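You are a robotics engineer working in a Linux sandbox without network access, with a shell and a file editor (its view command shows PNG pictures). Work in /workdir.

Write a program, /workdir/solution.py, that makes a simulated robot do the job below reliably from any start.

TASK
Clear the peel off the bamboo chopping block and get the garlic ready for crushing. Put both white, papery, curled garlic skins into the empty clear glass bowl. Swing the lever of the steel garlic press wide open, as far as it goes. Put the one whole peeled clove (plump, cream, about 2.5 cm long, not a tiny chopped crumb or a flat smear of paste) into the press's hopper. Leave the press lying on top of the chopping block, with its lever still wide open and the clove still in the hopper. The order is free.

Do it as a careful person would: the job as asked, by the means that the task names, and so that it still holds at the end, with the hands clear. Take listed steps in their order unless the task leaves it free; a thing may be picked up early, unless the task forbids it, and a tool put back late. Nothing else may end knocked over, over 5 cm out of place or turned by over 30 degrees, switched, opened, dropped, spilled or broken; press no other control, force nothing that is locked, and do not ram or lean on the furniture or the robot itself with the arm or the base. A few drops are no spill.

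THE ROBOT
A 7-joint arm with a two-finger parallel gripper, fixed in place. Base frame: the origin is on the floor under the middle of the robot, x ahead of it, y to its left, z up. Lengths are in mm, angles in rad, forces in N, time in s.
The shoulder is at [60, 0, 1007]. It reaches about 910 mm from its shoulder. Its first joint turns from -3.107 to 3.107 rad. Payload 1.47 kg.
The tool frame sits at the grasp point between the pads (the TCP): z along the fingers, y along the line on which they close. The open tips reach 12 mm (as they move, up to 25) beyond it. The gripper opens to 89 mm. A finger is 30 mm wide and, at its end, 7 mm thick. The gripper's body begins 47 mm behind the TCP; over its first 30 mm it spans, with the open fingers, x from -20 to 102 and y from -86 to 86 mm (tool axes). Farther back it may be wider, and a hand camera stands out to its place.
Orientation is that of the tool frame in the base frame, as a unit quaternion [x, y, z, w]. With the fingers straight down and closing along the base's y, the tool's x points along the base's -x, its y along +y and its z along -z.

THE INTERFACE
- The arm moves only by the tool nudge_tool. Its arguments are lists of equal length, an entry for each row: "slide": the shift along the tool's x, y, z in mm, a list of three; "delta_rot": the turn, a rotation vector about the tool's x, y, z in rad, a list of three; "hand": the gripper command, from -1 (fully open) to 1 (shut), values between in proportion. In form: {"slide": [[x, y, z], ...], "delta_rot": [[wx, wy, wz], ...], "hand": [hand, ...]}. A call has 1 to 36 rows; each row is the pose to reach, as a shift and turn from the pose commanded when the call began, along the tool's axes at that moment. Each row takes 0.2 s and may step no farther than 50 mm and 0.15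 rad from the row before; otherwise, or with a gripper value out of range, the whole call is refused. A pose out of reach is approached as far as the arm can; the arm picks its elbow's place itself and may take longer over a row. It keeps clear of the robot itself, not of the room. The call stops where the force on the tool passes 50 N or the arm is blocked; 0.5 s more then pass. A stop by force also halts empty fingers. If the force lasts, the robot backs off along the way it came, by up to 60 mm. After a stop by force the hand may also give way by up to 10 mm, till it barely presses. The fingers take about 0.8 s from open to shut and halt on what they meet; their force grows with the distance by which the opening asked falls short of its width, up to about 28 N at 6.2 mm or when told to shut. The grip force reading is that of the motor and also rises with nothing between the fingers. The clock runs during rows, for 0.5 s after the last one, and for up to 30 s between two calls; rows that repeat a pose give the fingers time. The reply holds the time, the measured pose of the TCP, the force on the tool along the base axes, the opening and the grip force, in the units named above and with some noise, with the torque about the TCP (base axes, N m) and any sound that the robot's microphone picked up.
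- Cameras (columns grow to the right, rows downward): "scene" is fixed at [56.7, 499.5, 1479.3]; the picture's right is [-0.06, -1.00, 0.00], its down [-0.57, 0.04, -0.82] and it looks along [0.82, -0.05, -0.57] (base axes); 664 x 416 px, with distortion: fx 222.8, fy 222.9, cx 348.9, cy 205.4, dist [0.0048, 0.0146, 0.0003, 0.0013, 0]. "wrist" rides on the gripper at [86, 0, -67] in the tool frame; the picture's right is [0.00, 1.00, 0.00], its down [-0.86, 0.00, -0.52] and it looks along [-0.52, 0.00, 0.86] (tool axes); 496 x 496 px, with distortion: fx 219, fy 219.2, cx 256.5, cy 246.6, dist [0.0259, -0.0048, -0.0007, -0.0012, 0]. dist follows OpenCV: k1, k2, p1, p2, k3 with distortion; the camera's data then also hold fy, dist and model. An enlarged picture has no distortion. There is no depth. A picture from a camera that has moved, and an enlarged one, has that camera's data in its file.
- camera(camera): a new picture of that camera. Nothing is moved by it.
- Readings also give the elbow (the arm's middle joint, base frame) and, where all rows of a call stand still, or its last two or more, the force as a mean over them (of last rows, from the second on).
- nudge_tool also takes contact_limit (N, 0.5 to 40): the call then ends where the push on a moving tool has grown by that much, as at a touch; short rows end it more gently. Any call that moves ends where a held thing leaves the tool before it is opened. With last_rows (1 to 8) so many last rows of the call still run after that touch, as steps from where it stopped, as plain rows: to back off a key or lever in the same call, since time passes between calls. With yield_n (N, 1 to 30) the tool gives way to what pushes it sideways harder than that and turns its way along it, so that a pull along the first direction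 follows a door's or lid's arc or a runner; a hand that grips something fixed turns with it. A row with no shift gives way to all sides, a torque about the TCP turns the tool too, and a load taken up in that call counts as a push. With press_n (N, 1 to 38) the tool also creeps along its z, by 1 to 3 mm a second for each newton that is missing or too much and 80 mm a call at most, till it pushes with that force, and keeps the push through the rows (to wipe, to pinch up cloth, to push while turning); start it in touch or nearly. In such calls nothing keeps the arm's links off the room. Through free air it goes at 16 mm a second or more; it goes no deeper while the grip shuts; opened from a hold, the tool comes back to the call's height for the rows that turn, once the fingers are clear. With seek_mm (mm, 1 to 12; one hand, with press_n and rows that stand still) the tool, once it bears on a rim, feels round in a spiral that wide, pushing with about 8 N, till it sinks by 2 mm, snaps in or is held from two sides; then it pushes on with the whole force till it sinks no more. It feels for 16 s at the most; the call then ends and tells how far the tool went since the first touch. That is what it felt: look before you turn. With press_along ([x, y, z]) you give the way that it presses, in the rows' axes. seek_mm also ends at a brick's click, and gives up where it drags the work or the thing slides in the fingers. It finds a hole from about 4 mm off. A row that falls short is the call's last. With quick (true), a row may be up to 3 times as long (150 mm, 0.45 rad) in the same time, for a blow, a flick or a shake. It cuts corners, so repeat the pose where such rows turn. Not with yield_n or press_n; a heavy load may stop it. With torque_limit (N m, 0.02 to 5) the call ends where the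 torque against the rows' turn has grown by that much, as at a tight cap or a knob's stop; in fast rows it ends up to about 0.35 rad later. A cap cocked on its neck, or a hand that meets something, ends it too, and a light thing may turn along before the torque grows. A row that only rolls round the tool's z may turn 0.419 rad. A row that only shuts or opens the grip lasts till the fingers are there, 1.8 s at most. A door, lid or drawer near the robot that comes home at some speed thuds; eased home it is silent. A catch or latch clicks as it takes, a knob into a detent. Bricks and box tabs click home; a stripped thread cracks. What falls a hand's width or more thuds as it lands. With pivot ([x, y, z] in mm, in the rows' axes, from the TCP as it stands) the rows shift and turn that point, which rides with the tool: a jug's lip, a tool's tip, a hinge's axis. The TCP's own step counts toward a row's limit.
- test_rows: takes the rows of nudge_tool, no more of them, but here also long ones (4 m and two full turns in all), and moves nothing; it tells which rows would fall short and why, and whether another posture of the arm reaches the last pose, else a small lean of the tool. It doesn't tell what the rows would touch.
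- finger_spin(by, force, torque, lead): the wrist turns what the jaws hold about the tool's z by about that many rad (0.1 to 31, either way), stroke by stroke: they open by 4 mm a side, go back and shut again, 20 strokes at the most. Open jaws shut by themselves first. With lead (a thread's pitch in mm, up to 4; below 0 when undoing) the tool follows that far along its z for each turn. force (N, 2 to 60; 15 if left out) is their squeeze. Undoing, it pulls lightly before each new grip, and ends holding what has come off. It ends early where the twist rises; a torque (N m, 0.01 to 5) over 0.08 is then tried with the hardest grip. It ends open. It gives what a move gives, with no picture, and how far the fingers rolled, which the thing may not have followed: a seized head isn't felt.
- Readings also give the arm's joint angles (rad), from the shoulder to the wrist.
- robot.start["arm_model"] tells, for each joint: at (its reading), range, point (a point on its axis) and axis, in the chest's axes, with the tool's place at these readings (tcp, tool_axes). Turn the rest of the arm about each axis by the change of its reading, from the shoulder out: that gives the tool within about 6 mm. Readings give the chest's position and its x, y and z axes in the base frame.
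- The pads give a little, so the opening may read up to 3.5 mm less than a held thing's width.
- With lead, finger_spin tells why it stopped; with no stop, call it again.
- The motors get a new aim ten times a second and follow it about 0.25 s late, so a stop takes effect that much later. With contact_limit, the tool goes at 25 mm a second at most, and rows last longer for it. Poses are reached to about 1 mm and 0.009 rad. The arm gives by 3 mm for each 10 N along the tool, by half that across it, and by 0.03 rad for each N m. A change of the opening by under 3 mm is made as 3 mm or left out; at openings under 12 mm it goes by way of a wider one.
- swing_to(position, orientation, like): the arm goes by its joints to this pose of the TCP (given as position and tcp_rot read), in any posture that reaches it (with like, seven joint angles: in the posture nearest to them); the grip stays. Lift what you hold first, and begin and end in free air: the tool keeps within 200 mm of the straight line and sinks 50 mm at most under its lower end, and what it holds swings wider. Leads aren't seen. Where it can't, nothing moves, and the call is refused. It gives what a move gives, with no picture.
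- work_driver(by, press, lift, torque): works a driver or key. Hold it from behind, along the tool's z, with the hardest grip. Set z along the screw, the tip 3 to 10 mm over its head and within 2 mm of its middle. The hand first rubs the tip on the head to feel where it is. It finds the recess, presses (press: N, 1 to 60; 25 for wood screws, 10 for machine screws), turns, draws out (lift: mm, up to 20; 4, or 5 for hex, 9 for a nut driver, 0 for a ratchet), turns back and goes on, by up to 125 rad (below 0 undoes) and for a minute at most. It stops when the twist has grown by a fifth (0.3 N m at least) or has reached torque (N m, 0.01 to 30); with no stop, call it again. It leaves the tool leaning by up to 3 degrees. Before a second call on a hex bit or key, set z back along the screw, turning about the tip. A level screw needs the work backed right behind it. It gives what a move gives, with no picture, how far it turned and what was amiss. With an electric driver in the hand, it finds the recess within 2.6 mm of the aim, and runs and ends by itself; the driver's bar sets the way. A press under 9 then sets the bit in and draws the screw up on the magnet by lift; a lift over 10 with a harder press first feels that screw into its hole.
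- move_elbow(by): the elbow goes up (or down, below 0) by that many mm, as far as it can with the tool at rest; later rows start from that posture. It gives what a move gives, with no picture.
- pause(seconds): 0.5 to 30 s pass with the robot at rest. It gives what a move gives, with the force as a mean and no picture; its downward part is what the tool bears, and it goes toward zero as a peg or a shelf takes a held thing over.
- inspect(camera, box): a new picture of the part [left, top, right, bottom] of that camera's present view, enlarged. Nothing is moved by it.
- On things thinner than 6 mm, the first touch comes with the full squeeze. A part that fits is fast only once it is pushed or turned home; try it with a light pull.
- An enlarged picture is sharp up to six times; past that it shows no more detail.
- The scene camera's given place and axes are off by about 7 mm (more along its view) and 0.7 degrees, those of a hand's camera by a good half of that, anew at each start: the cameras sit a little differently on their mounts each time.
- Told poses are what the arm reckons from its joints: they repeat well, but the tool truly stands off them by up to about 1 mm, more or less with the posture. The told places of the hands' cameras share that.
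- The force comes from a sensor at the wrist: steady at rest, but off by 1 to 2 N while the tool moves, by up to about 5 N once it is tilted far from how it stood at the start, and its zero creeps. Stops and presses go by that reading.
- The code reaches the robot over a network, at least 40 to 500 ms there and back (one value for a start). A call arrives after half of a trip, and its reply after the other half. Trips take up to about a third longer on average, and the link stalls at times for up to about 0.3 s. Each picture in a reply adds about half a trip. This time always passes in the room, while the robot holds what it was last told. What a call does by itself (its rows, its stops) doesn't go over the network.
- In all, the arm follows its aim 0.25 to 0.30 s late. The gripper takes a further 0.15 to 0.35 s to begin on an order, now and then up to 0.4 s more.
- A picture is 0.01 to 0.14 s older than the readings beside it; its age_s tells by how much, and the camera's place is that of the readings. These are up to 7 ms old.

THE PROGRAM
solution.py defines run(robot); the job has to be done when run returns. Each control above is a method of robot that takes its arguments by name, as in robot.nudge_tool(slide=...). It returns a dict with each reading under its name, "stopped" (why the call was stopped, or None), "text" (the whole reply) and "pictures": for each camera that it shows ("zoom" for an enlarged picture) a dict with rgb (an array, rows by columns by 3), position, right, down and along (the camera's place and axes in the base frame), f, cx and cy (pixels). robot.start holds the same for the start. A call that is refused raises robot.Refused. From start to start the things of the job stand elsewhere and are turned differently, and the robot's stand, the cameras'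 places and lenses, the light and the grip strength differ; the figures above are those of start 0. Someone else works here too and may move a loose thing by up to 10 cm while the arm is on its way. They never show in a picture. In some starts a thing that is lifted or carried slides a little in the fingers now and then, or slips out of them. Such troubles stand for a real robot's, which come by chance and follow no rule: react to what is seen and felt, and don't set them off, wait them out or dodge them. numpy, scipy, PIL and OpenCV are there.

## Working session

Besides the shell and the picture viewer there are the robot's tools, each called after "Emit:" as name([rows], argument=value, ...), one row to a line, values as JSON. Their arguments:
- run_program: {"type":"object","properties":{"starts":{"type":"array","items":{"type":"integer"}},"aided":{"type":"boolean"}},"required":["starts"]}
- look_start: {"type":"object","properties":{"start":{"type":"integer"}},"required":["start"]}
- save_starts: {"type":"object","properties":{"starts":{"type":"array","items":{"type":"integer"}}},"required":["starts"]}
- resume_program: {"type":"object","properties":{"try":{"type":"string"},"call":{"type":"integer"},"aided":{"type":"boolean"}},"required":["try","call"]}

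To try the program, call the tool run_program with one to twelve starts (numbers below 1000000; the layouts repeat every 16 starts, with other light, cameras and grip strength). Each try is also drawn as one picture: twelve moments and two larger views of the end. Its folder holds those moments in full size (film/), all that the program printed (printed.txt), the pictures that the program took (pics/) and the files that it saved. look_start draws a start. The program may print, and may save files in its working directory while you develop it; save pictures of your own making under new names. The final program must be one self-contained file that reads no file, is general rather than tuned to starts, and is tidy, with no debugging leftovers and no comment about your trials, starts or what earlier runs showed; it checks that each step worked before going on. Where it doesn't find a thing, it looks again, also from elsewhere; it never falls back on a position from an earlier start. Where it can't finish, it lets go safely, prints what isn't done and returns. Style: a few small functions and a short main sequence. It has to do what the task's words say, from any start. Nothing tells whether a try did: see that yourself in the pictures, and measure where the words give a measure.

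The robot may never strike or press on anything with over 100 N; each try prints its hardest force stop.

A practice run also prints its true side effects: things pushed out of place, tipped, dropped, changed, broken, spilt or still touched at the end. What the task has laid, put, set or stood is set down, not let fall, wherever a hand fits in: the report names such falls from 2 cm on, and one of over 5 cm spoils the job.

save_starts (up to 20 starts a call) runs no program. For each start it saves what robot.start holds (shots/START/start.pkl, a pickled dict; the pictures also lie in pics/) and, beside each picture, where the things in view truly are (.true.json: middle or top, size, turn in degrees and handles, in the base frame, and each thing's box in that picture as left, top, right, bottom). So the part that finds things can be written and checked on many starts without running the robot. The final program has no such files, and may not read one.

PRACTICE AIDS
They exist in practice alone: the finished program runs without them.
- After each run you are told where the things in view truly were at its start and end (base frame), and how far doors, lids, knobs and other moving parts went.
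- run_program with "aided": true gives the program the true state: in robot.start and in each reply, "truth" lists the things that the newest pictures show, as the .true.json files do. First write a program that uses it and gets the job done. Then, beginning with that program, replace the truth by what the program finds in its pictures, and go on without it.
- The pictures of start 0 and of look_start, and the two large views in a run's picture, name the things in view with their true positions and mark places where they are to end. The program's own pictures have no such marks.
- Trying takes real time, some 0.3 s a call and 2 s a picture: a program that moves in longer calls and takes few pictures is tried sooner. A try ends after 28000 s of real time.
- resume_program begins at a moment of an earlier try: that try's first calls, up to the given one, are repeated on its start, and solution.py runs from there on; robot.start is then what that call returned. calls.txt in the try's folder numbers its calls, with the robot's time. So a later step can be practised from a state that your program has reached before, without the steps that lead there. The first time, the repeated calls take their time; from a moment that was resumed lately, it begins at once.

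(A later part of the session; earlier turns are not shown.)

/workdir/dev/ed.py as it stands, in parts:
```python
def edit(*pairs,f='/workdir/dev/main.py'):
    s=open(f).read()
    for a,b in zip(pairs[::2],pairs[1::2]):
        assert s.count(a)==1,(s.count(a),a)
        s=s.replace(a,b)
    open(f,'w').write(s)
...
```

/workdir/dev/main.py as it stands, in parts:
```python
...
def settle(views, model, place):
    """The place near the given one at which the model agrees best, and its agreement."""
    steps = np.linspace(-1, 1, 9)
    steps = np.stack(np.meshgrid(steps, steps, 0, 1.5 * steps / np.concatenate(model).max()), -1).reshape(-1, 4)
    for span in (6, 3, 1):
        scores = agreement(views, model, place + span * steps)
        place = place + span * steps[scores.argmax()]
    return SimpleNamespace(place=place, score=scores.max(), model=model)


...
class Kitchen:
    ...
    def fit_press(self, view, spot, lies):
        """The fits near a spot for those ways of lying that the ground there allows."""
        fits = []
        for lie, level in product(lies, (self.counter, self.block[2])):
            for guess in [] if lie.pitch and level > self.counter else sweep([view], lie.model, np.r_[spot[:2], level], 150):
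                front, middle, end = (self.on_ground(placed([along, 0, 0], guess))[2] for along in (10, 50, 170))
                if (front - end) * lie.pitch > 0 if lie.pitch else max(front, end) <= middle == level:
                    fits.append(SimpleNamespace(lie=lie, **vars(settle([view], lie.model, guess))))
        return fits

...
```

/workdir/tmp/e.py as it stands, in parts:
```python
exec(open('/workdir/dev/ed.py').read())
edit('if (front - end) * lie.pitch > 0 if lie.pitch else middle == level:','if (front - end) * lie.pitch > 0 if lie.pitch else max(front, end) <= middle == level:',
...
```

```bash
cd /workdir && sed -n 720,1100p dev/main.py; cat tmp/a.py; cat dev/debug.py; cat build.sh dev/brief.sh
```

```text
    def quarters(self):
        return list(placed(np.r_[BLOCK_HALF / 2, 0] * [(-1, -1, 0), (1, -1, 0), (1, 1, 0), (-1, 1, 0)], self.block))

    def note_mishap(self):
        """Remembers where the hand is, if it is down where something may have been lost."""
        spot = self.arm.pose[:3]
        if spot[2] < self.block[2] + 100:
            self.mishaps = [spot] + [other for other in self.mishaps if apart(other, spot) > 60]

    def known(self, kind, on_block=True):
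        """The bits of a kind, the likeliest first."""
        return sorted((b for b in self.bits if b.kind == kind and b.on_block == on_block), key=lambda b: b.misfit)

    def search(self, kind):
        """Bits of a kind; with none known on the block, it looks where things went wrong and all over the block."""
        for offset in VIEWPOINTS:
            for spot in self.mishaps[:4] + self.quarters():
                if not self.known(kind):
                    self.look_for_bits(spot, offset=offset)
            found = self.known(kind) or self.known(kind, on_block=False)
            if found:
                return found
        raise Missing(f"no {kind} was found")

    def same_bit(self, bit, within):
        near = [other for other in self.bits if other.kind == bit.kind and apart(other.place, bit.place) < within]
        expect(near, f"the {bit.kind} is no longer where it was")
        return min(near, key=lambda other: apart(other.place, bit.place))

    def obstacles(self, bit, kinds=("skin", "clove", "scrap")):
        """Points on the solid things and on the other bits of the given kinds."""
        others = [bit_outline(b) for b in self.bits if b is not bit and b.kind in kinds and b.score > 4]
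        return np.concatenate(self.solids() + [placed(BLOCK[0][:, 0, :3], self.block)] + others)


# ---------------------------------------------------------------- picking up bits

def hand_clearance(pose, opening, points):
    """How far the points stay outside the hand."""
    ahead, across, down = ((points - pose[:3]) @ tool_axes(pose)).T
    gaps = [np.abs(across) - opening / 2 - np.interp(-down, [0, 46, 60, 70], [7, 19, 38, 70]),
            ahead - np.interp(-down, [60, 70], [15, 102]), -ahead - np.interp(-down, [60, 90], [15, 55])]
    return np.min(np.max(gaps, 0)[down < -2], initial=99)


def best_grip(kitchen, bit, yaw):
    """A grip clear of the bit's neighbours; if it can be, across its middle, near the yaw and not yet tried."""
    tall, all_around, grips = kitchen.obstacles(bit, ("skin", "clove")), kitchen.obstacles(bit), []
    for twist in np.arange(-np.pi, np.pi, np.pi / 18):
        opening, turned = PINCH_OPEN + 15 * np.sin(twist) ** 2, kitchen.arm.easy_yaw(bit.place, bit.place[3] + twist)
        for along in (0, -4, 4, -8, 8):
            pose = pose_at(bit.place[:3] + along * heading(turned), turned)
            clearance, leeway = (hand_clearance(pose, opening, points) for points in (tall, all_around))
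            repeats = sum(apart(pose, g.pose) < 3 and abs(wrap(pose[3] - g.pose[3], np.pi)) < 0.1 for g in kitchen.grips)
            cost = (12 * abs(wrap(twist, np.pi)) + 0.4 * abs(along) + abs(pose[3] - yaw) + 2 * repeats
                    - np.clip(leeway, 0, 5) - 4 * min(clearance, 0))
            grips.append(SimpleNamespace(pose=pose, along=along, opening=opening, clearance=clearance, cost=cost))
    return min(grips, key=lambda grip: grip.cost)


def straddle(kitchen, bit, yaw):
    """Sets the finger tips on the ground on both sides of a bit."""
    arm = kitchen.arm
    kitchen.look_for_bits(bit.place, 90)
    bit = kitchen.same_bit(bit, 70)
    grip = best_grip(kitchen, bit, yaw)
    arm.travel(raised(grip.pose, 45), grip.opening)
    kitchen.note_bits(arm.view(bit.place, 60), bit.place, 55)
    bit = kitchen.same_bit(bit, 6)
    grip = best_grip(kitchen, bit, grip.pose[3])
    expect(grip.clearance > -4, f"there is no room for the fingers around the {bit.kind}")
    kitchen.grips.append(grip)
    arm.jaws = grip.opening
    arm.follow([raised(grip.pose, 45), raised(grip.pose, 30)], step=15)
    expect(arm.lower(grip.pose[:3], 12) < 5, f"the fingers landed on something beside the {bit.kind}")
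    kitchen.bits = [other for other in kitchen.bits if other is not bit]


def rake_closer(kitchen):
    """Draws the straddled bit in with the outer finger, to where the hand can take it upright."""
    arm, points = kitchen.arm, kitchen.obstacles(None)
    inward = arm.bearing(arm.pose) + np.pi
    inward += wrap(arm.pose[3] + np.pi / 2 - inward, np.pi)
    ends = [pose_at(arm.pose[:3] + 55 * heading(inward + side), arm.pose[3]) for side in (0, -0.3, 0.3, -0.6, 0.6)]
    room = [min(hand_clearance(end, arm.jaws, points), kitchen.inside_block(end[:3]) - 15, 5) for end in ends]
    arm.follow([ends[np.argmax(room)]], step=4, contact_limit=10)
    arm.shift(3 * heading(inward + np.pi))
    kitchen.look_for_bits(arm.pose, 90)


def pick_up(kitchen, bit, yaw, lift, force):
    """Tells whether the bit is in the fingers; one too far out for a level grip is only drawn closer."""
    straddle(kitchen, bit, yaw)
    if abs(kitchen.arm.axes[2, 1]) > 0.03 and bit.on_block:
        rake_closer(kitchen)
    else:
        kitchen.arm.pinch(lift, force)
    return kitchen.arm.holding


# ---------------------------------------------------------------- the skins

def lay_in_bowl(kitchen):
    arm = kitchen.arm
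    for _ in range(4):
        height, yaw = max(kitchen.bowl[2] + BOWL_HEIGHT + 10, kitchen.block[2] + 30), arm.easy_yaw(kitchen.bowl)
        spot = kitchen.bowl[:3] + BOWL_FLOOR * UP + (13 if kitchen.skins_in_bowl else -13) * heading(yaw)
        arm.carry(np.r_[arm.pose[:2], height], step=10)
        arm.carry(np.r_[spot[:2], height], yaw, step=25)
        if not kitchen.still_there(BOWL, kitchen.bowl, BOWL_HEIGHT * UP):
            kitchen.track_bowl()
        elif arm.lower(spot, 25) < 22:
            arm.shift(UP)
            return arm.release()
    raise Setback("the skin did not get down to the bowl's floor")


def clear_skins(kitchen):
    """Takes one more step with the skins; tells whether both were in the bowl already."""
    arm = kitchen.arm
    kitchen.count_skins_in_bowl()
    skins = kitchen.known("skin") if kitchen.skins_in_bowl == 2 else kitchen.search("skin")
    if not skins:
        return True
    skin = min(skins[:2], key=lambda bit: best_grip(kitchen, bit, arm.easy_yaw(bit.place)).cost)
    if pick_up(kitchen, skin, arm.easy_yaw(skin.place), lift=-2, force=8):
        lay_in_bowl(kitchen)
    return False


# ---------------------------------------------------------------- the press

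def lever_grip(places, angle):
    """The finger tips and the way of the fingers that hold the lever at an angle."""
    ahead = heading(places[..., 3])
    tips = placed(HINGE, places) + LEVER_GRIP * (np.cos(angle + 0.035) * ahead + np.sin(angle + 0.035) * UP)
    return tips, np.sin(angle - LEVER_SLANT) * ahead - np.cos(angle - LEVER_SLANT) * UP


def room_to_open(kitchen, clove, places):
    """By how much each need of opening and loading the press is met at these places."""
    arm = kitchen.arm
    hinge, end, overhang, behind, beyond = (placed([s, 0, 0], places) for s in (0, PRESS_LENGTH, -140, -200, 300))
    crosswise = np.abs(wrap(places[..., 3] - arm.bearing(places) - np.pi / 2, np.pi))
    return np.array([kitchen.inside_block(hinge) - 40, kitchen.inside_block(end) - 40,
                     off_line(clove, hinge, end) - 55, off_line(clove, hinge, overhang) - 110,
                     off_line(kitchen.bowl, behind, beyond) - BOWL_RADIUS - 40, 150 * (np.pi / 4 - crosswise),
                     arm.spare_reach(*lever_grip(places, 0)) - 8, arm.spare_reach(*lever_grip(places, WIDE_OPEN)) - 8])


def room_to_roll(kitchen, clove, places):
    """The same for rolling it upright, with the hand lying low between it and the robot."""
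    hinge, end, tips, palm = (placed([s, kitchen.lie.side * y, 0], places)
                              for s, y in ((0, -15), (PRESS_LENGTH, -15), (ROLL_GRIP, 0), (ROLL_GRIP, 140)))
    far, near = (apart(point, kitchen.arm.shoulder) for point in (tips, palm))
    return np.array([kitchen.inside_block(hinge) - 50, kitchen.inside_block(end) - 50, kitchen.inside_block(palm),
                     off_line(clove, hinge, end) - 65, off_line(clove, tips, palm) - 65,
                     off_line(kitchen.bowl, tips, palm) - BOWL_RADIUS - 110, far - near - 90, far - 490, 600 - far])


def best_place(kitchen, room):
    spots = placed(grid(np.zeros(3), BLOCK_HALF - 35, 10).reshape(-1, 3), kitchen.block)
    places = np.concatenate([np.c_[spots, np.full(len(spots), turn)] for turn in np.arange(0, 2 * np.pi, 0.087)])
    end = placed([PRESS_LENGTH, 0, 0], places)
    scraps = [off_line(bit.place, places, end) - bit.size[0] / 2 - 22 for bit in kitchen.bits if bit.score > 3]
    crowding = np.exp(-room(places) / 12).sum(0) + np.exp(-np.min(scraps, 0, initial=99) / 12)
    return places[crowding.argmin()]


def move_press(kitchen, goal):
    """Carries the press and lays it level; an open one is held from the side away from its lever."""
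    arm, press, lie = kitchen.arm, kitchen.press, kitchen.lie
    turn, level_grip = wrap(goal[3] - press[3]), shut_lie(lie.side, 0).grip
    yaw = arm.easy_yaw((press + goal) / 2, press[3] + np.pi + turn / 2, np.pi if lie.shut else 2 * np.pi) - turn / 2
    grip = np.r_[placed(lie.grip, press), yaw, -lie.pitch * heading(press[3])[:2]]
    arm.travel(backed(grip, 70), 52)
    kitchen.expect_press(lie.grip + 23 * UP)
    arm.follow([backed(grip, 45)], step=15)
    expect(arm.follow([grip], step=10, contact_limit=5), "the fingers landed on the press")
    arm.set_jaws(0)
    expect(29 < arm.state["opening"] < 40, "the press is not between the fingers")
    height = max(kitchen.bowl[2] + BOWL_HEIGHT + 12, goal[2] + 25) + level_grip[2]
    target = placed(level_grip, goal)
    arm.carry(np.r_[grip[:2], height], step=15)
    arm.carry(np.r_[target[:2], height], yaw + turn, turn=0.08)
    arm.lower(target, 10, touch=4)
    kitchen.press = goal
    arm.release()


def roll_upright(kitchen):
    """Takes a press on its side by the lever, and rolls it about its lower edge to past its balance."""
    arm, press, side = kitchen.arm, kitchen.press, kitchen.lie.side
    yaw, lean = arm.easy_yaw(press, press[3], np.pi), heading(press[3] - side * np.pi / 2)[:2]
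    arc = [np.r_[placed(Rotation.from_euler("x", -side * angle).apply([ROLL_GRIP, -40 * side, 8]), press), yaw, angle * lean]
           for angle in np.linspace(0, np.radians(70), 15)]
    arm.travel(raised(arc[0], 70), 22)
    kitchen.expect_press((ROLL_GRIP, -40 * side, 20))
    expect(arm.follow(arc[:1], step=10, contact_limit=4), "the fingers landed on the press")
    arm.set_jaws(0)
    expect(arm.holding, "the lever is not between the fingers")
    arm.follow(arc[1:])
    arm.set_jaws(22)
    arm.shift(-40 * arm.axes[:, 2], step=4)
    arm.follow([raised(arc[0], 130)])


def swing_lever(kitchen):
    arm, press = kitchen.arm, kitchen.press
    yaw = arm.easy_yaw(press, press[3])
    arc = [pose_at(lever_grip(press, angle)[0], yaw, angle - LEVER_SLANT)
           for angle in np.linspace(kitchen.lever, WIDE_OPEN + 0.017, 29)]
    arm.travel(backed(arc[0], 75), 45)
    if kitchen.lie.shut:
        kitchen.expect_press((LEVER_GRIP, 0, 40))
    if arm.follow(arc[:1], step=8, contact_limit=5):
        arm.set_jaws(0)
        if 15 < arm.state["opening"] < 25:
            arm.follow(arc[1:])
    arm.set_jaws(45)
    arm.shift(-75 * arm.axes[:, 2])


def load_clove(kitchen, clove):
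    """Brings the clove in from the handle's side, away from the raised lever, and lets it go on the hopper's rim."""
    arm = kitchen.arm
    if not pick_up(kitchen, clove, arm.easy_yaw(kitchen.press, kitchen.press[3] + np.pi), lift=2, force=6):
        return
    height = kitchen.block[2] + HOPPER[2] + 10
    arm.carry(np.r_[arm.pose[:2], height], step=10)
    along, across, _ = relative(arm.pose[:3], kitchen.press)
    arm.carry(placed([max(along, 45), across, HOPPER[2] + 10], kitchen.press), step=15)
    for _ in range(3):
        yaw = arm.easy_yaw(kitchen.press, kitchen.press[3] + np.pi)
        arm.carry(placed([45, np.copysign(50, across), HOPPER[2] + 10], kitchen.press), yaw, step=15)
        press = kitchen.press
        if kitchen.still_there(OPEN_PRESS, press, HOPPER):
            rim = HOPPER - (kitchen.grips[-1].along, 0, 0)
            arm.carry(placed(rim + (8, 0, 10), press), step=10, contact_limit=4)
            arm.carry(placed(rim + 8 * UP, press), step=10, contact_limit=4)
            arm.lower(placed(rim, press), 6)
            arm.shift(1.5 * UP)
            arm.release()
            kitchen.note_mishap()
            return arm.shift(15 * heading(press[3]) + 40 * UP, step=15)
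        kitchen.find_press()
        arm.travel(pose_at(placed([45, np.copysign(50, across), HOPPER[2] + 10], kitchen.press), yaw))
    raise Setback("the press does not stay in sight")


def press_on_block(kitchen):
    ends = [[-5, 0, 0], [PRESS_LENGTH, 0, 0]]
    return (kitchen.press is not None and kitchen.press[2] > kitchen.counter
            and kitchen.inside_block(placed(ends, kitchen.press)).min() > 10)


def lever_open(kitchen):
    return kitchen.lever is not None and kitchen.lever > WIDE_OPEN - 0.1


def ready_press(kitchen):
    """Takes one more step with the press; tells whether it lay open and loaded on the block already."""
    kitchen.find_press()
    if press_on_block(kitchen) and lever_open(kitchen) and kitchen.loaded:
        return True
    clove = None if kitchen.loaded else kitchen.search("clove")[0]
    room = partial(room_to_roll if kitchen.lie.side else room_to_open, kitchen, clove.place if clove else kitchen.bowl)
    goal = best_place(kitchen, room)
    if not press_on_block(kitchen):
        move_press(kitchen, goal)
    elif lever_open(kitchen) and (best_grip(kitchen, clove, np.pi).clearance > 0 or apart(goal, kitchen.press) < 10):
        load_clove(kitchen, clove)
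    elif lever_open(kitchen) or room(kitchen.press).min() < min(room(goal).min(), 0) - 15:
        move_press(kitchen, goal)
    elif kitchen.lie.side:
        roll_upright(kitchen)
    else:
        swing_lever(kitchen)
    return False


# ---------------------------------------------------------------- the job

def achieve(kitchen, step, tries):
    for _ in range(tries):
        try:
            if step(kitchen):
                return
        except (Setback, kitchen.arm.robot.Refused) as setback:
            print(f"Setback: {setback}.")
            kitchen.note_mishap()
            kitchen.arm.let_go()
            if isinstance(setback, Missing):
                return


def report(kitchen):
    goals = {"both skins in the bowl": kitchen.skins_in_bowl == 2, "the press on the block": press_on_block(kitchen),
             "the lever wide open": lever_open(kitchen), "the clove in the hopper": kitchen.loaded}
    missing = [goal for goal, met in goals.items() if not met]
    print("Not done: " + ", ".join(missing) + "." if missing else "Done: " + ", ".join(goals) + ".")


def run(robot):
    arm = Arm(robot)
    try:
        kitchen = Kitchen(arm)
        for spot in kitchen.quarters():
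            kitchen.look_for_bits(spot)
    except (Setback, robot.Refused) as setback:
        print(f"Nothing is done: {setback}.")
        return arm.let_go()
    achieve(kitchen, clear_skins, 12)
    achieve(kitchen, ready_press, 12)
    report(kitchen)
exec(open('dev/lab.py').read())
ims=[]
for r,t0 in (('033_start131',80),('033_start28',140)):
    S=[s for s in load('runs/'+r) if s['tag']=='find_press' and s['t']>t0][:3]
    for s in S:
        v=s['mk'](); K=Kitchen.__new__(Kitchen); K.__dict__.update(s['kitchen'])
        fits=sorted(K.fit_press(v,s['point'],UPRIGHT+FALLEN),key=lambda f:-f.score)[:3]
        print(r,round(s['t']),s['point'].round(),[(f.lie.side,f.lie.pitch,f.lie.shut,round(f.score,2),f.place.round(1)) for f in fits],[t['centre'] for t in T(s,'garlic press')])
        im=bgr(v)
        if fits:
            for p in fits[0].model: draw(im,v,p,fits[0].place)
        ims.append(im)
montage(ims,3,size=450)


# ======== development wrapper (not part of the final program) ========
import pickle, sys, traceback, contextlib, time
SHOTS=[]; LAST={}
_run=run
class Spy:
    def __init__(s,r): s.r=r; s.start=r.start; s.Refused=r.Refused; s.truth=r.start.get('truth',[]); s.t=0; s.n=0; s.low=(9999,0); s.q=np.zeros(7); s.sw=[]
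    def __getattr__(s,n):
        def call(**k):
            t0=s.t
            try: r=getattr(s.r,n)(**k)
            except s.Refused as e: print('      REFUSED',n,str(e)[:150]); raise
            if n in('camera','inspect'):
                s.pic=list(r['pictures'].values())[0]; s.truth=r.get('truth',[])
                for nm in ('glass scraps bowl','garlic press','peeled garlic clove','garlic skin'):
                    c=sorted(tuple(t['centre']) for t in s.truth if t['name']==nm)
                    for p in c:
                        if nm in LAST and min(np.linalg.norm(np.subtract(p,q)) for q in LAST[nm])>5: print(f'      ~{nm} now {p}',[(t['yaw'],t['tilt']) for t in s.truth if t['name']==nm and tuple(t['centre'])==p])
                    if c: LAST[nm]=(c+LAST.get(nm,[]))[:2] if nm=='garlic skin' and len(c)<2 else c
            else:
                s.t=r.get('time_s',s.t)
                if r['stopped'] and 'as much as' not in r['stopped']: print('      STOP',r['stopped'][11:60],np.round(r['position']),r['opening'],r['gripper_force'])
            s.n+=1
            if 'elbow' in r: s.low=min(s.low,(r['elbow'][2],r['elbow'][0])); s.q=np.maximum(s.q,np.abs(r['joint angles']))
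            if n=='swing_to': s.sw.append(r['time_s']-t0)
            return r
        return call
def _wrap(owner,name,after):
    f=getattr(owner,name) if owner else globals()[name]
    def g(*a,**k):
        r=f(*a,**k)
        try: after(r,*a,**k)
        except Exception: traceback.print_exc(file=sys.stdout)
        return r
    setattr(owner,name,g) if owner else globals().__setitem__(name,g)
def _enter(name):
    f=globals()[name]
    def g(*a,**k):
        print(f'[{SPY.t:.0f}s #{getattr(SPY,"n",0)}] {name}',*[np.round(x,2) for x in a[1:2] if isinstance(x,np.ndarray)]); return f(*a,**k)
    globals()[name]=g
def _T(n): return [t for t in SPY.truth if t['name']==n]
def _view(v,arm,point=None,half=None):
    if half==180: SPY.nf=len(FITS)
    names=[f.name for f in traceback.extract_stack()[:-2] if f.name not in('g','look_down','look_for_bits')]
    SHOTS.append(dict(tag=names[-1],stack=names[-3:],pic=SPY.pic,truth=SPY.truth,point=point,half=half,mount=arm.mount,t=SPY.t,kitchen={k:x for k,x in getattr(KIT,'__dict__',{}).items() if k in('block','counter','wood','bowl','press','lever')},state={k:x for k,x in arm.state.items() if k not in('truth','pictures')}))
def _perr(p):
    l,t=_T('garlic press lever'),_T('garlic press')
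    if not(l and t): return ''
    tp=np.r_[l[0]['pivot'][:2],p[2],np.radians(t[0]['yaw'])]
    return f"err {relative(placed(HOPPER,p),tp)[:2].__sub__([25,0]).round(1)} {np.degrees(wrap(p[3]-tp[3])):.1f}deg true lever {l[0]['now']} tilt {t[0]['tilt']}"
def _berr(p): return ' '.join(str((p[:2]-t['centre'][:2]).round(1)) for t in _T('glass scraps bowl'))
def _settle(r,views,model,place): FITS.append(r)
FITS=[]; KIT=None
def _block(r,k):
    global KIT; KIT=k
    print('block',k.block.round(2),'score',round(FITS[-1].score,2),'mount',k.arm.mount.round(3),[t['top'] for s in SHOTS for t in s['truth'] if t['name']=='chopping block top'][:1])
def _note(r,k,view,spot,half):
    for b in k.bits:
        if b.kind!='scrap' and not hasattr(b,'told'):
            b.told=1; ts=[t for t in SPY.truth if 'centre' in t and 'garlic' in t['name'] and 'press' not in t['name']]
            t=min(ts,key=lambda t:apart(b.place,np.array(t['centre']))) if ts else None
            print('   bit',b.kind,b.place[:3].round(),b.looks.round(2),f'sc {b.score:.1f} mf {b.misfit:.1f}',*([t['name'][-5:],(b.place[:2]-t['centre'][:2]).round(1),round(np.degrees(wrap(b.place[3]-np.radians(t.get('yaw',0)),np.pi)))] if t else []))
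_wrap(Arm,'view',_view); _wrap(None,'settle',_settle); _wrap(Kitchen,'find_block',_block); _wrap(Kitchen,'note_bits',_note)
_wrap(Kitchen,'find_bowl',lambda r,k:print('   bowl',k.bowl[:3].round(),round(FITS[-1].score,2),_berr(k.bowl)))
_wrap(Kitchen,'count_skins_in_bowl',lambda r,k:print('   in bowl',k.skins_in_bowl,'true',sum(apart(np.array(t['centre']),k.bowl)<60 for t in _T('garlic skin'))))
_wrap(Kitchen,'read_press',lambda r,k,v,f:print('   press',k.press.round(2),round(f.score,2),round(max([x.score for x in FITS[SPY.nf:] if x.model is not f.model or apart(x.place,f.place)>10]+[0]),2),'lie',k.lie.side,k.lie.pitch,'lever',round(np.degrees(k.lever)),'loaded',k.loaded,_perr(k.press)))
_wrap(Kitchen,'still_there',lambda r,k,m,p,*a:print('   there?',r,round(FITS[-1].score,2),(FITS[-1].place-p).round(2),_berr(FITS[-1].place) if m is BOWL else _perr(FITS[-1].place)))
_wrap(Arm,'lower',lambda r,a,*x,**k:print('   lower',round(r,1),a.pose[:3].round(1),'lean',round(np.degrees(np.hypot(*a.pose[4:])),1),'q7',a.state['joint angles'][6],'open',a.state['opening'],a.state['gripper_force']))
_wrap(Arm,'pinch',lambda r,a,*l:print('   pinch',round(a.jaws,1),a.state['opening'],a.state['gripper_force'],'z',a.pose[2].round(1)))
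_wrap(Arm,'follow',lambda r,a,poses,**k:r or a.state['stopped'] or print('      SHORT',(a.pose-a.in_reach(poses[-1])).round(2),a.pose.round(2),np.round(a.state['joint angles'],2)))
for n in('straddle','rake_closer','lay_in_bowl','move_press','roll_upright','swing_lever','load_clove'): _enter(n)
def run(robot):
    global SPY; SPY=Spy(robot)
    if 'wrist' not in robot.start.get('pictures',{}): SPY.start=dict(robot.start if 'position' in robot.start else robot.pause(seconds=0.5),pictures=robot.camera(camera='wrist')['pictures'],arm_model={'point':[[60.,0,0]]})
    np.set_printoptions(suppress=True,linewidth=200)
    with open('log.txt','w') as f, contextlib.redirect_stdout(f):
        try: _run(SPY)
        except Exception: traceback.print_exc(file=f)
        print(f'end {SPY.t:.0f}s, {len(SHOTS)} pictures, elbow {SPY.low} q {SPY.q.round(1)} swings {len(SPY.sw)} {np.sum(SPY.sw):.0f}s')
    pickle.dump(SHOTS,open('shots.pkl','wb'))
    print(''.join(dict.fromkeys(l for l in open('log.txt') if l.startswith(('Setback','Done','Not','end','Trace')))))
#!/bin/sh
cd /workdir; cat dev/main.py dev/debug.py $1 > solution.py; python3 -c "exec(open('solution.py').read())"
#!/bin/sh
# brief.sh NNN : only the unusual lines of the logs
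for r in /workdir/runs/$1*; do echo "== ${r##*/}"; grep -E "STOP|SHORT|REFUSED|Setback|Trace|Error|Not done|there\? False|rake_|~glass|in bowl (0 true [12]|1 true [02]|2 true [01])|^end" $r/log.txt | cut -c1-${2:-190} | head -${3:-14}; done
```

```bash
cd /workdir && cat dev/ed.py && python3 - <<'E'
exec(open('/workdir/dev/ed.py').read())
edit("    for span in (6, 3, 1):","    for span in (6, 6, 3, 1):",
"for along in (10, 50, 170))","for along in (10, 80, 170))")
E
time python3 tmp/a.py
```

```text
def edit(*pairs,f='/workdir/dev/main.py'):
    s=open(f).read()
    for a,b in zip(pairs[::2],pairs[1::2]):
        assert s.count(a)==1,(s.count(a),a)
        s=s.replace(a,b)
    open(f,'w').write(s)
def between(a,b,new,f='/workdir/dev/main.py'):
    s=open(f).read(); assert s.count(a)==1,(s.count(a),a); i=s.index(a); j=s.index(b,i+len(a)) if b else len(s)
    open(f,'w').write(s[:i]+new+s[j:])
033_start131 98 [ 473. -184.  910.] [(1, -0.42, True, np.float64(0.31), array([ 475.2, -144.5,  880.1,    1.6])), (1, -0.28, True, np.float64(0.28), array([ 473.7, -145.5,  880.1,    1.5])), (-1, -0.42, True, np.float64(0.24), array([ 506. , -145.8,  880.1,    1.5]))] [[494.0, -51.0, 923.0]]
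033_start131 114 [478. -96. 910.] [(-1, 0.33, True, np.float64(0.43), array([473.6,  30.1, 880.1,   4.7])), (1, 0.33, True, np.float64(0.35), array([525.6,  32.1, 880.1,   4.7])), (0, 0, True, np.float64(0.32), array([460.8,  -0.7, 923.1,   3.1]))] [[494.0, -51.0, 923.0]]
033_start131 131 [459.   7. 953.] [(-1, 0.33, True, np.float64(0.44), array([474.3,  31.1, 880.1,   4.7])), (-1, 0, True, np.float64(0.36), array([489.8,  18.8, 880.1,   4.6])), (1, 0.33, True, np.float64(0.29), array([533. ,  30.1, 880.1,   4.6]))] [[494.0, -51.0, 923.0]]
033_start28 150 [ 548. -112.  910.] [(0, 0, True, np.float64(0.5), array([ 550.7, -127.6,  923.1,    1.6])), (0, -0.28, True, np.float64(0.42), array([ 562.2, -122.1,  880.1,    1.7])), (0, -0.42, True, np.float64(0.38), array([ 561.2, -117.4,  880.1,    1.7]))] [[552.0, -41.0, 937.0]]
033_start28 165 [558. -72. 910.] [(0, -0.28, True, np.float64(0.44), array([ 561.6, -124.7,  880.1,    1.7])), (0, 0, True, np.float64(0.42), array([ 550.9, -129.9,  923.1,    1.6])), (0, -0.42, True, np.float64(0.41), array([ 560.6, -120.4,  880.1,    1.7]))] [[552.0, -41.0, 937.0]]
033_start28 181 [553. -32. 953.] [(0, -0.28, True, np.float64(0.42), array([ 561.9, -127.4,  880.1,    1.7])), (0, 0, True, np.float64(0.38), array([ 549.9, -130.1,  923.1,    1.6])), (0, 0, True, np.float64(0.34), array([547.4,  46.9, 923.1,   4.7]))] [[552.0, -41.0, 937.0]]
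real	1m30.257s
user	1m29.209s
sys	0m0.568s
```

View /workdir/tmp/m.png

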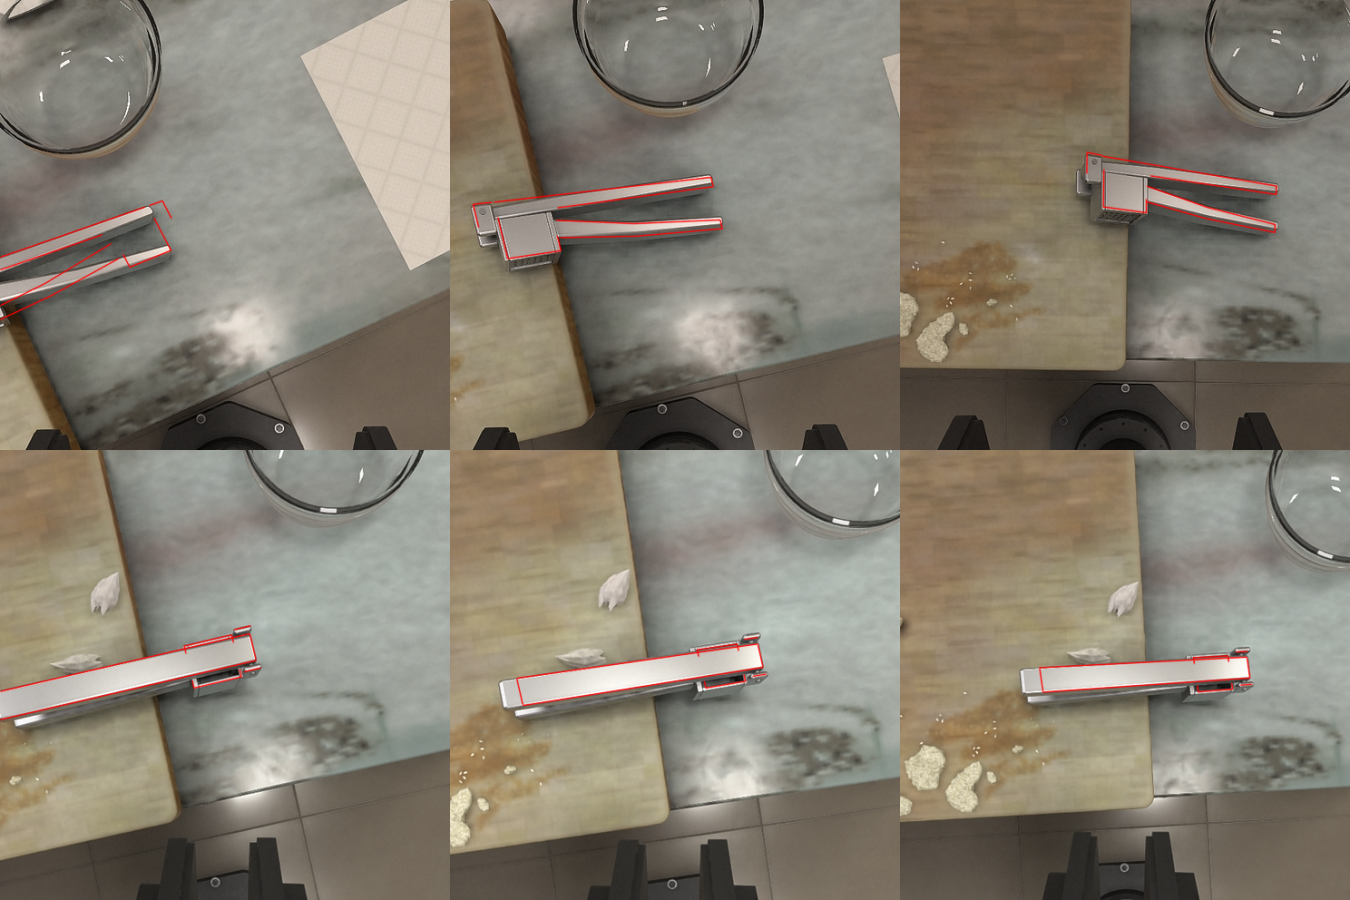

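```bash
cd /workdir && ./build.sh && cp dev/main.py dev/main_034.py
```

```text
(no output)
```

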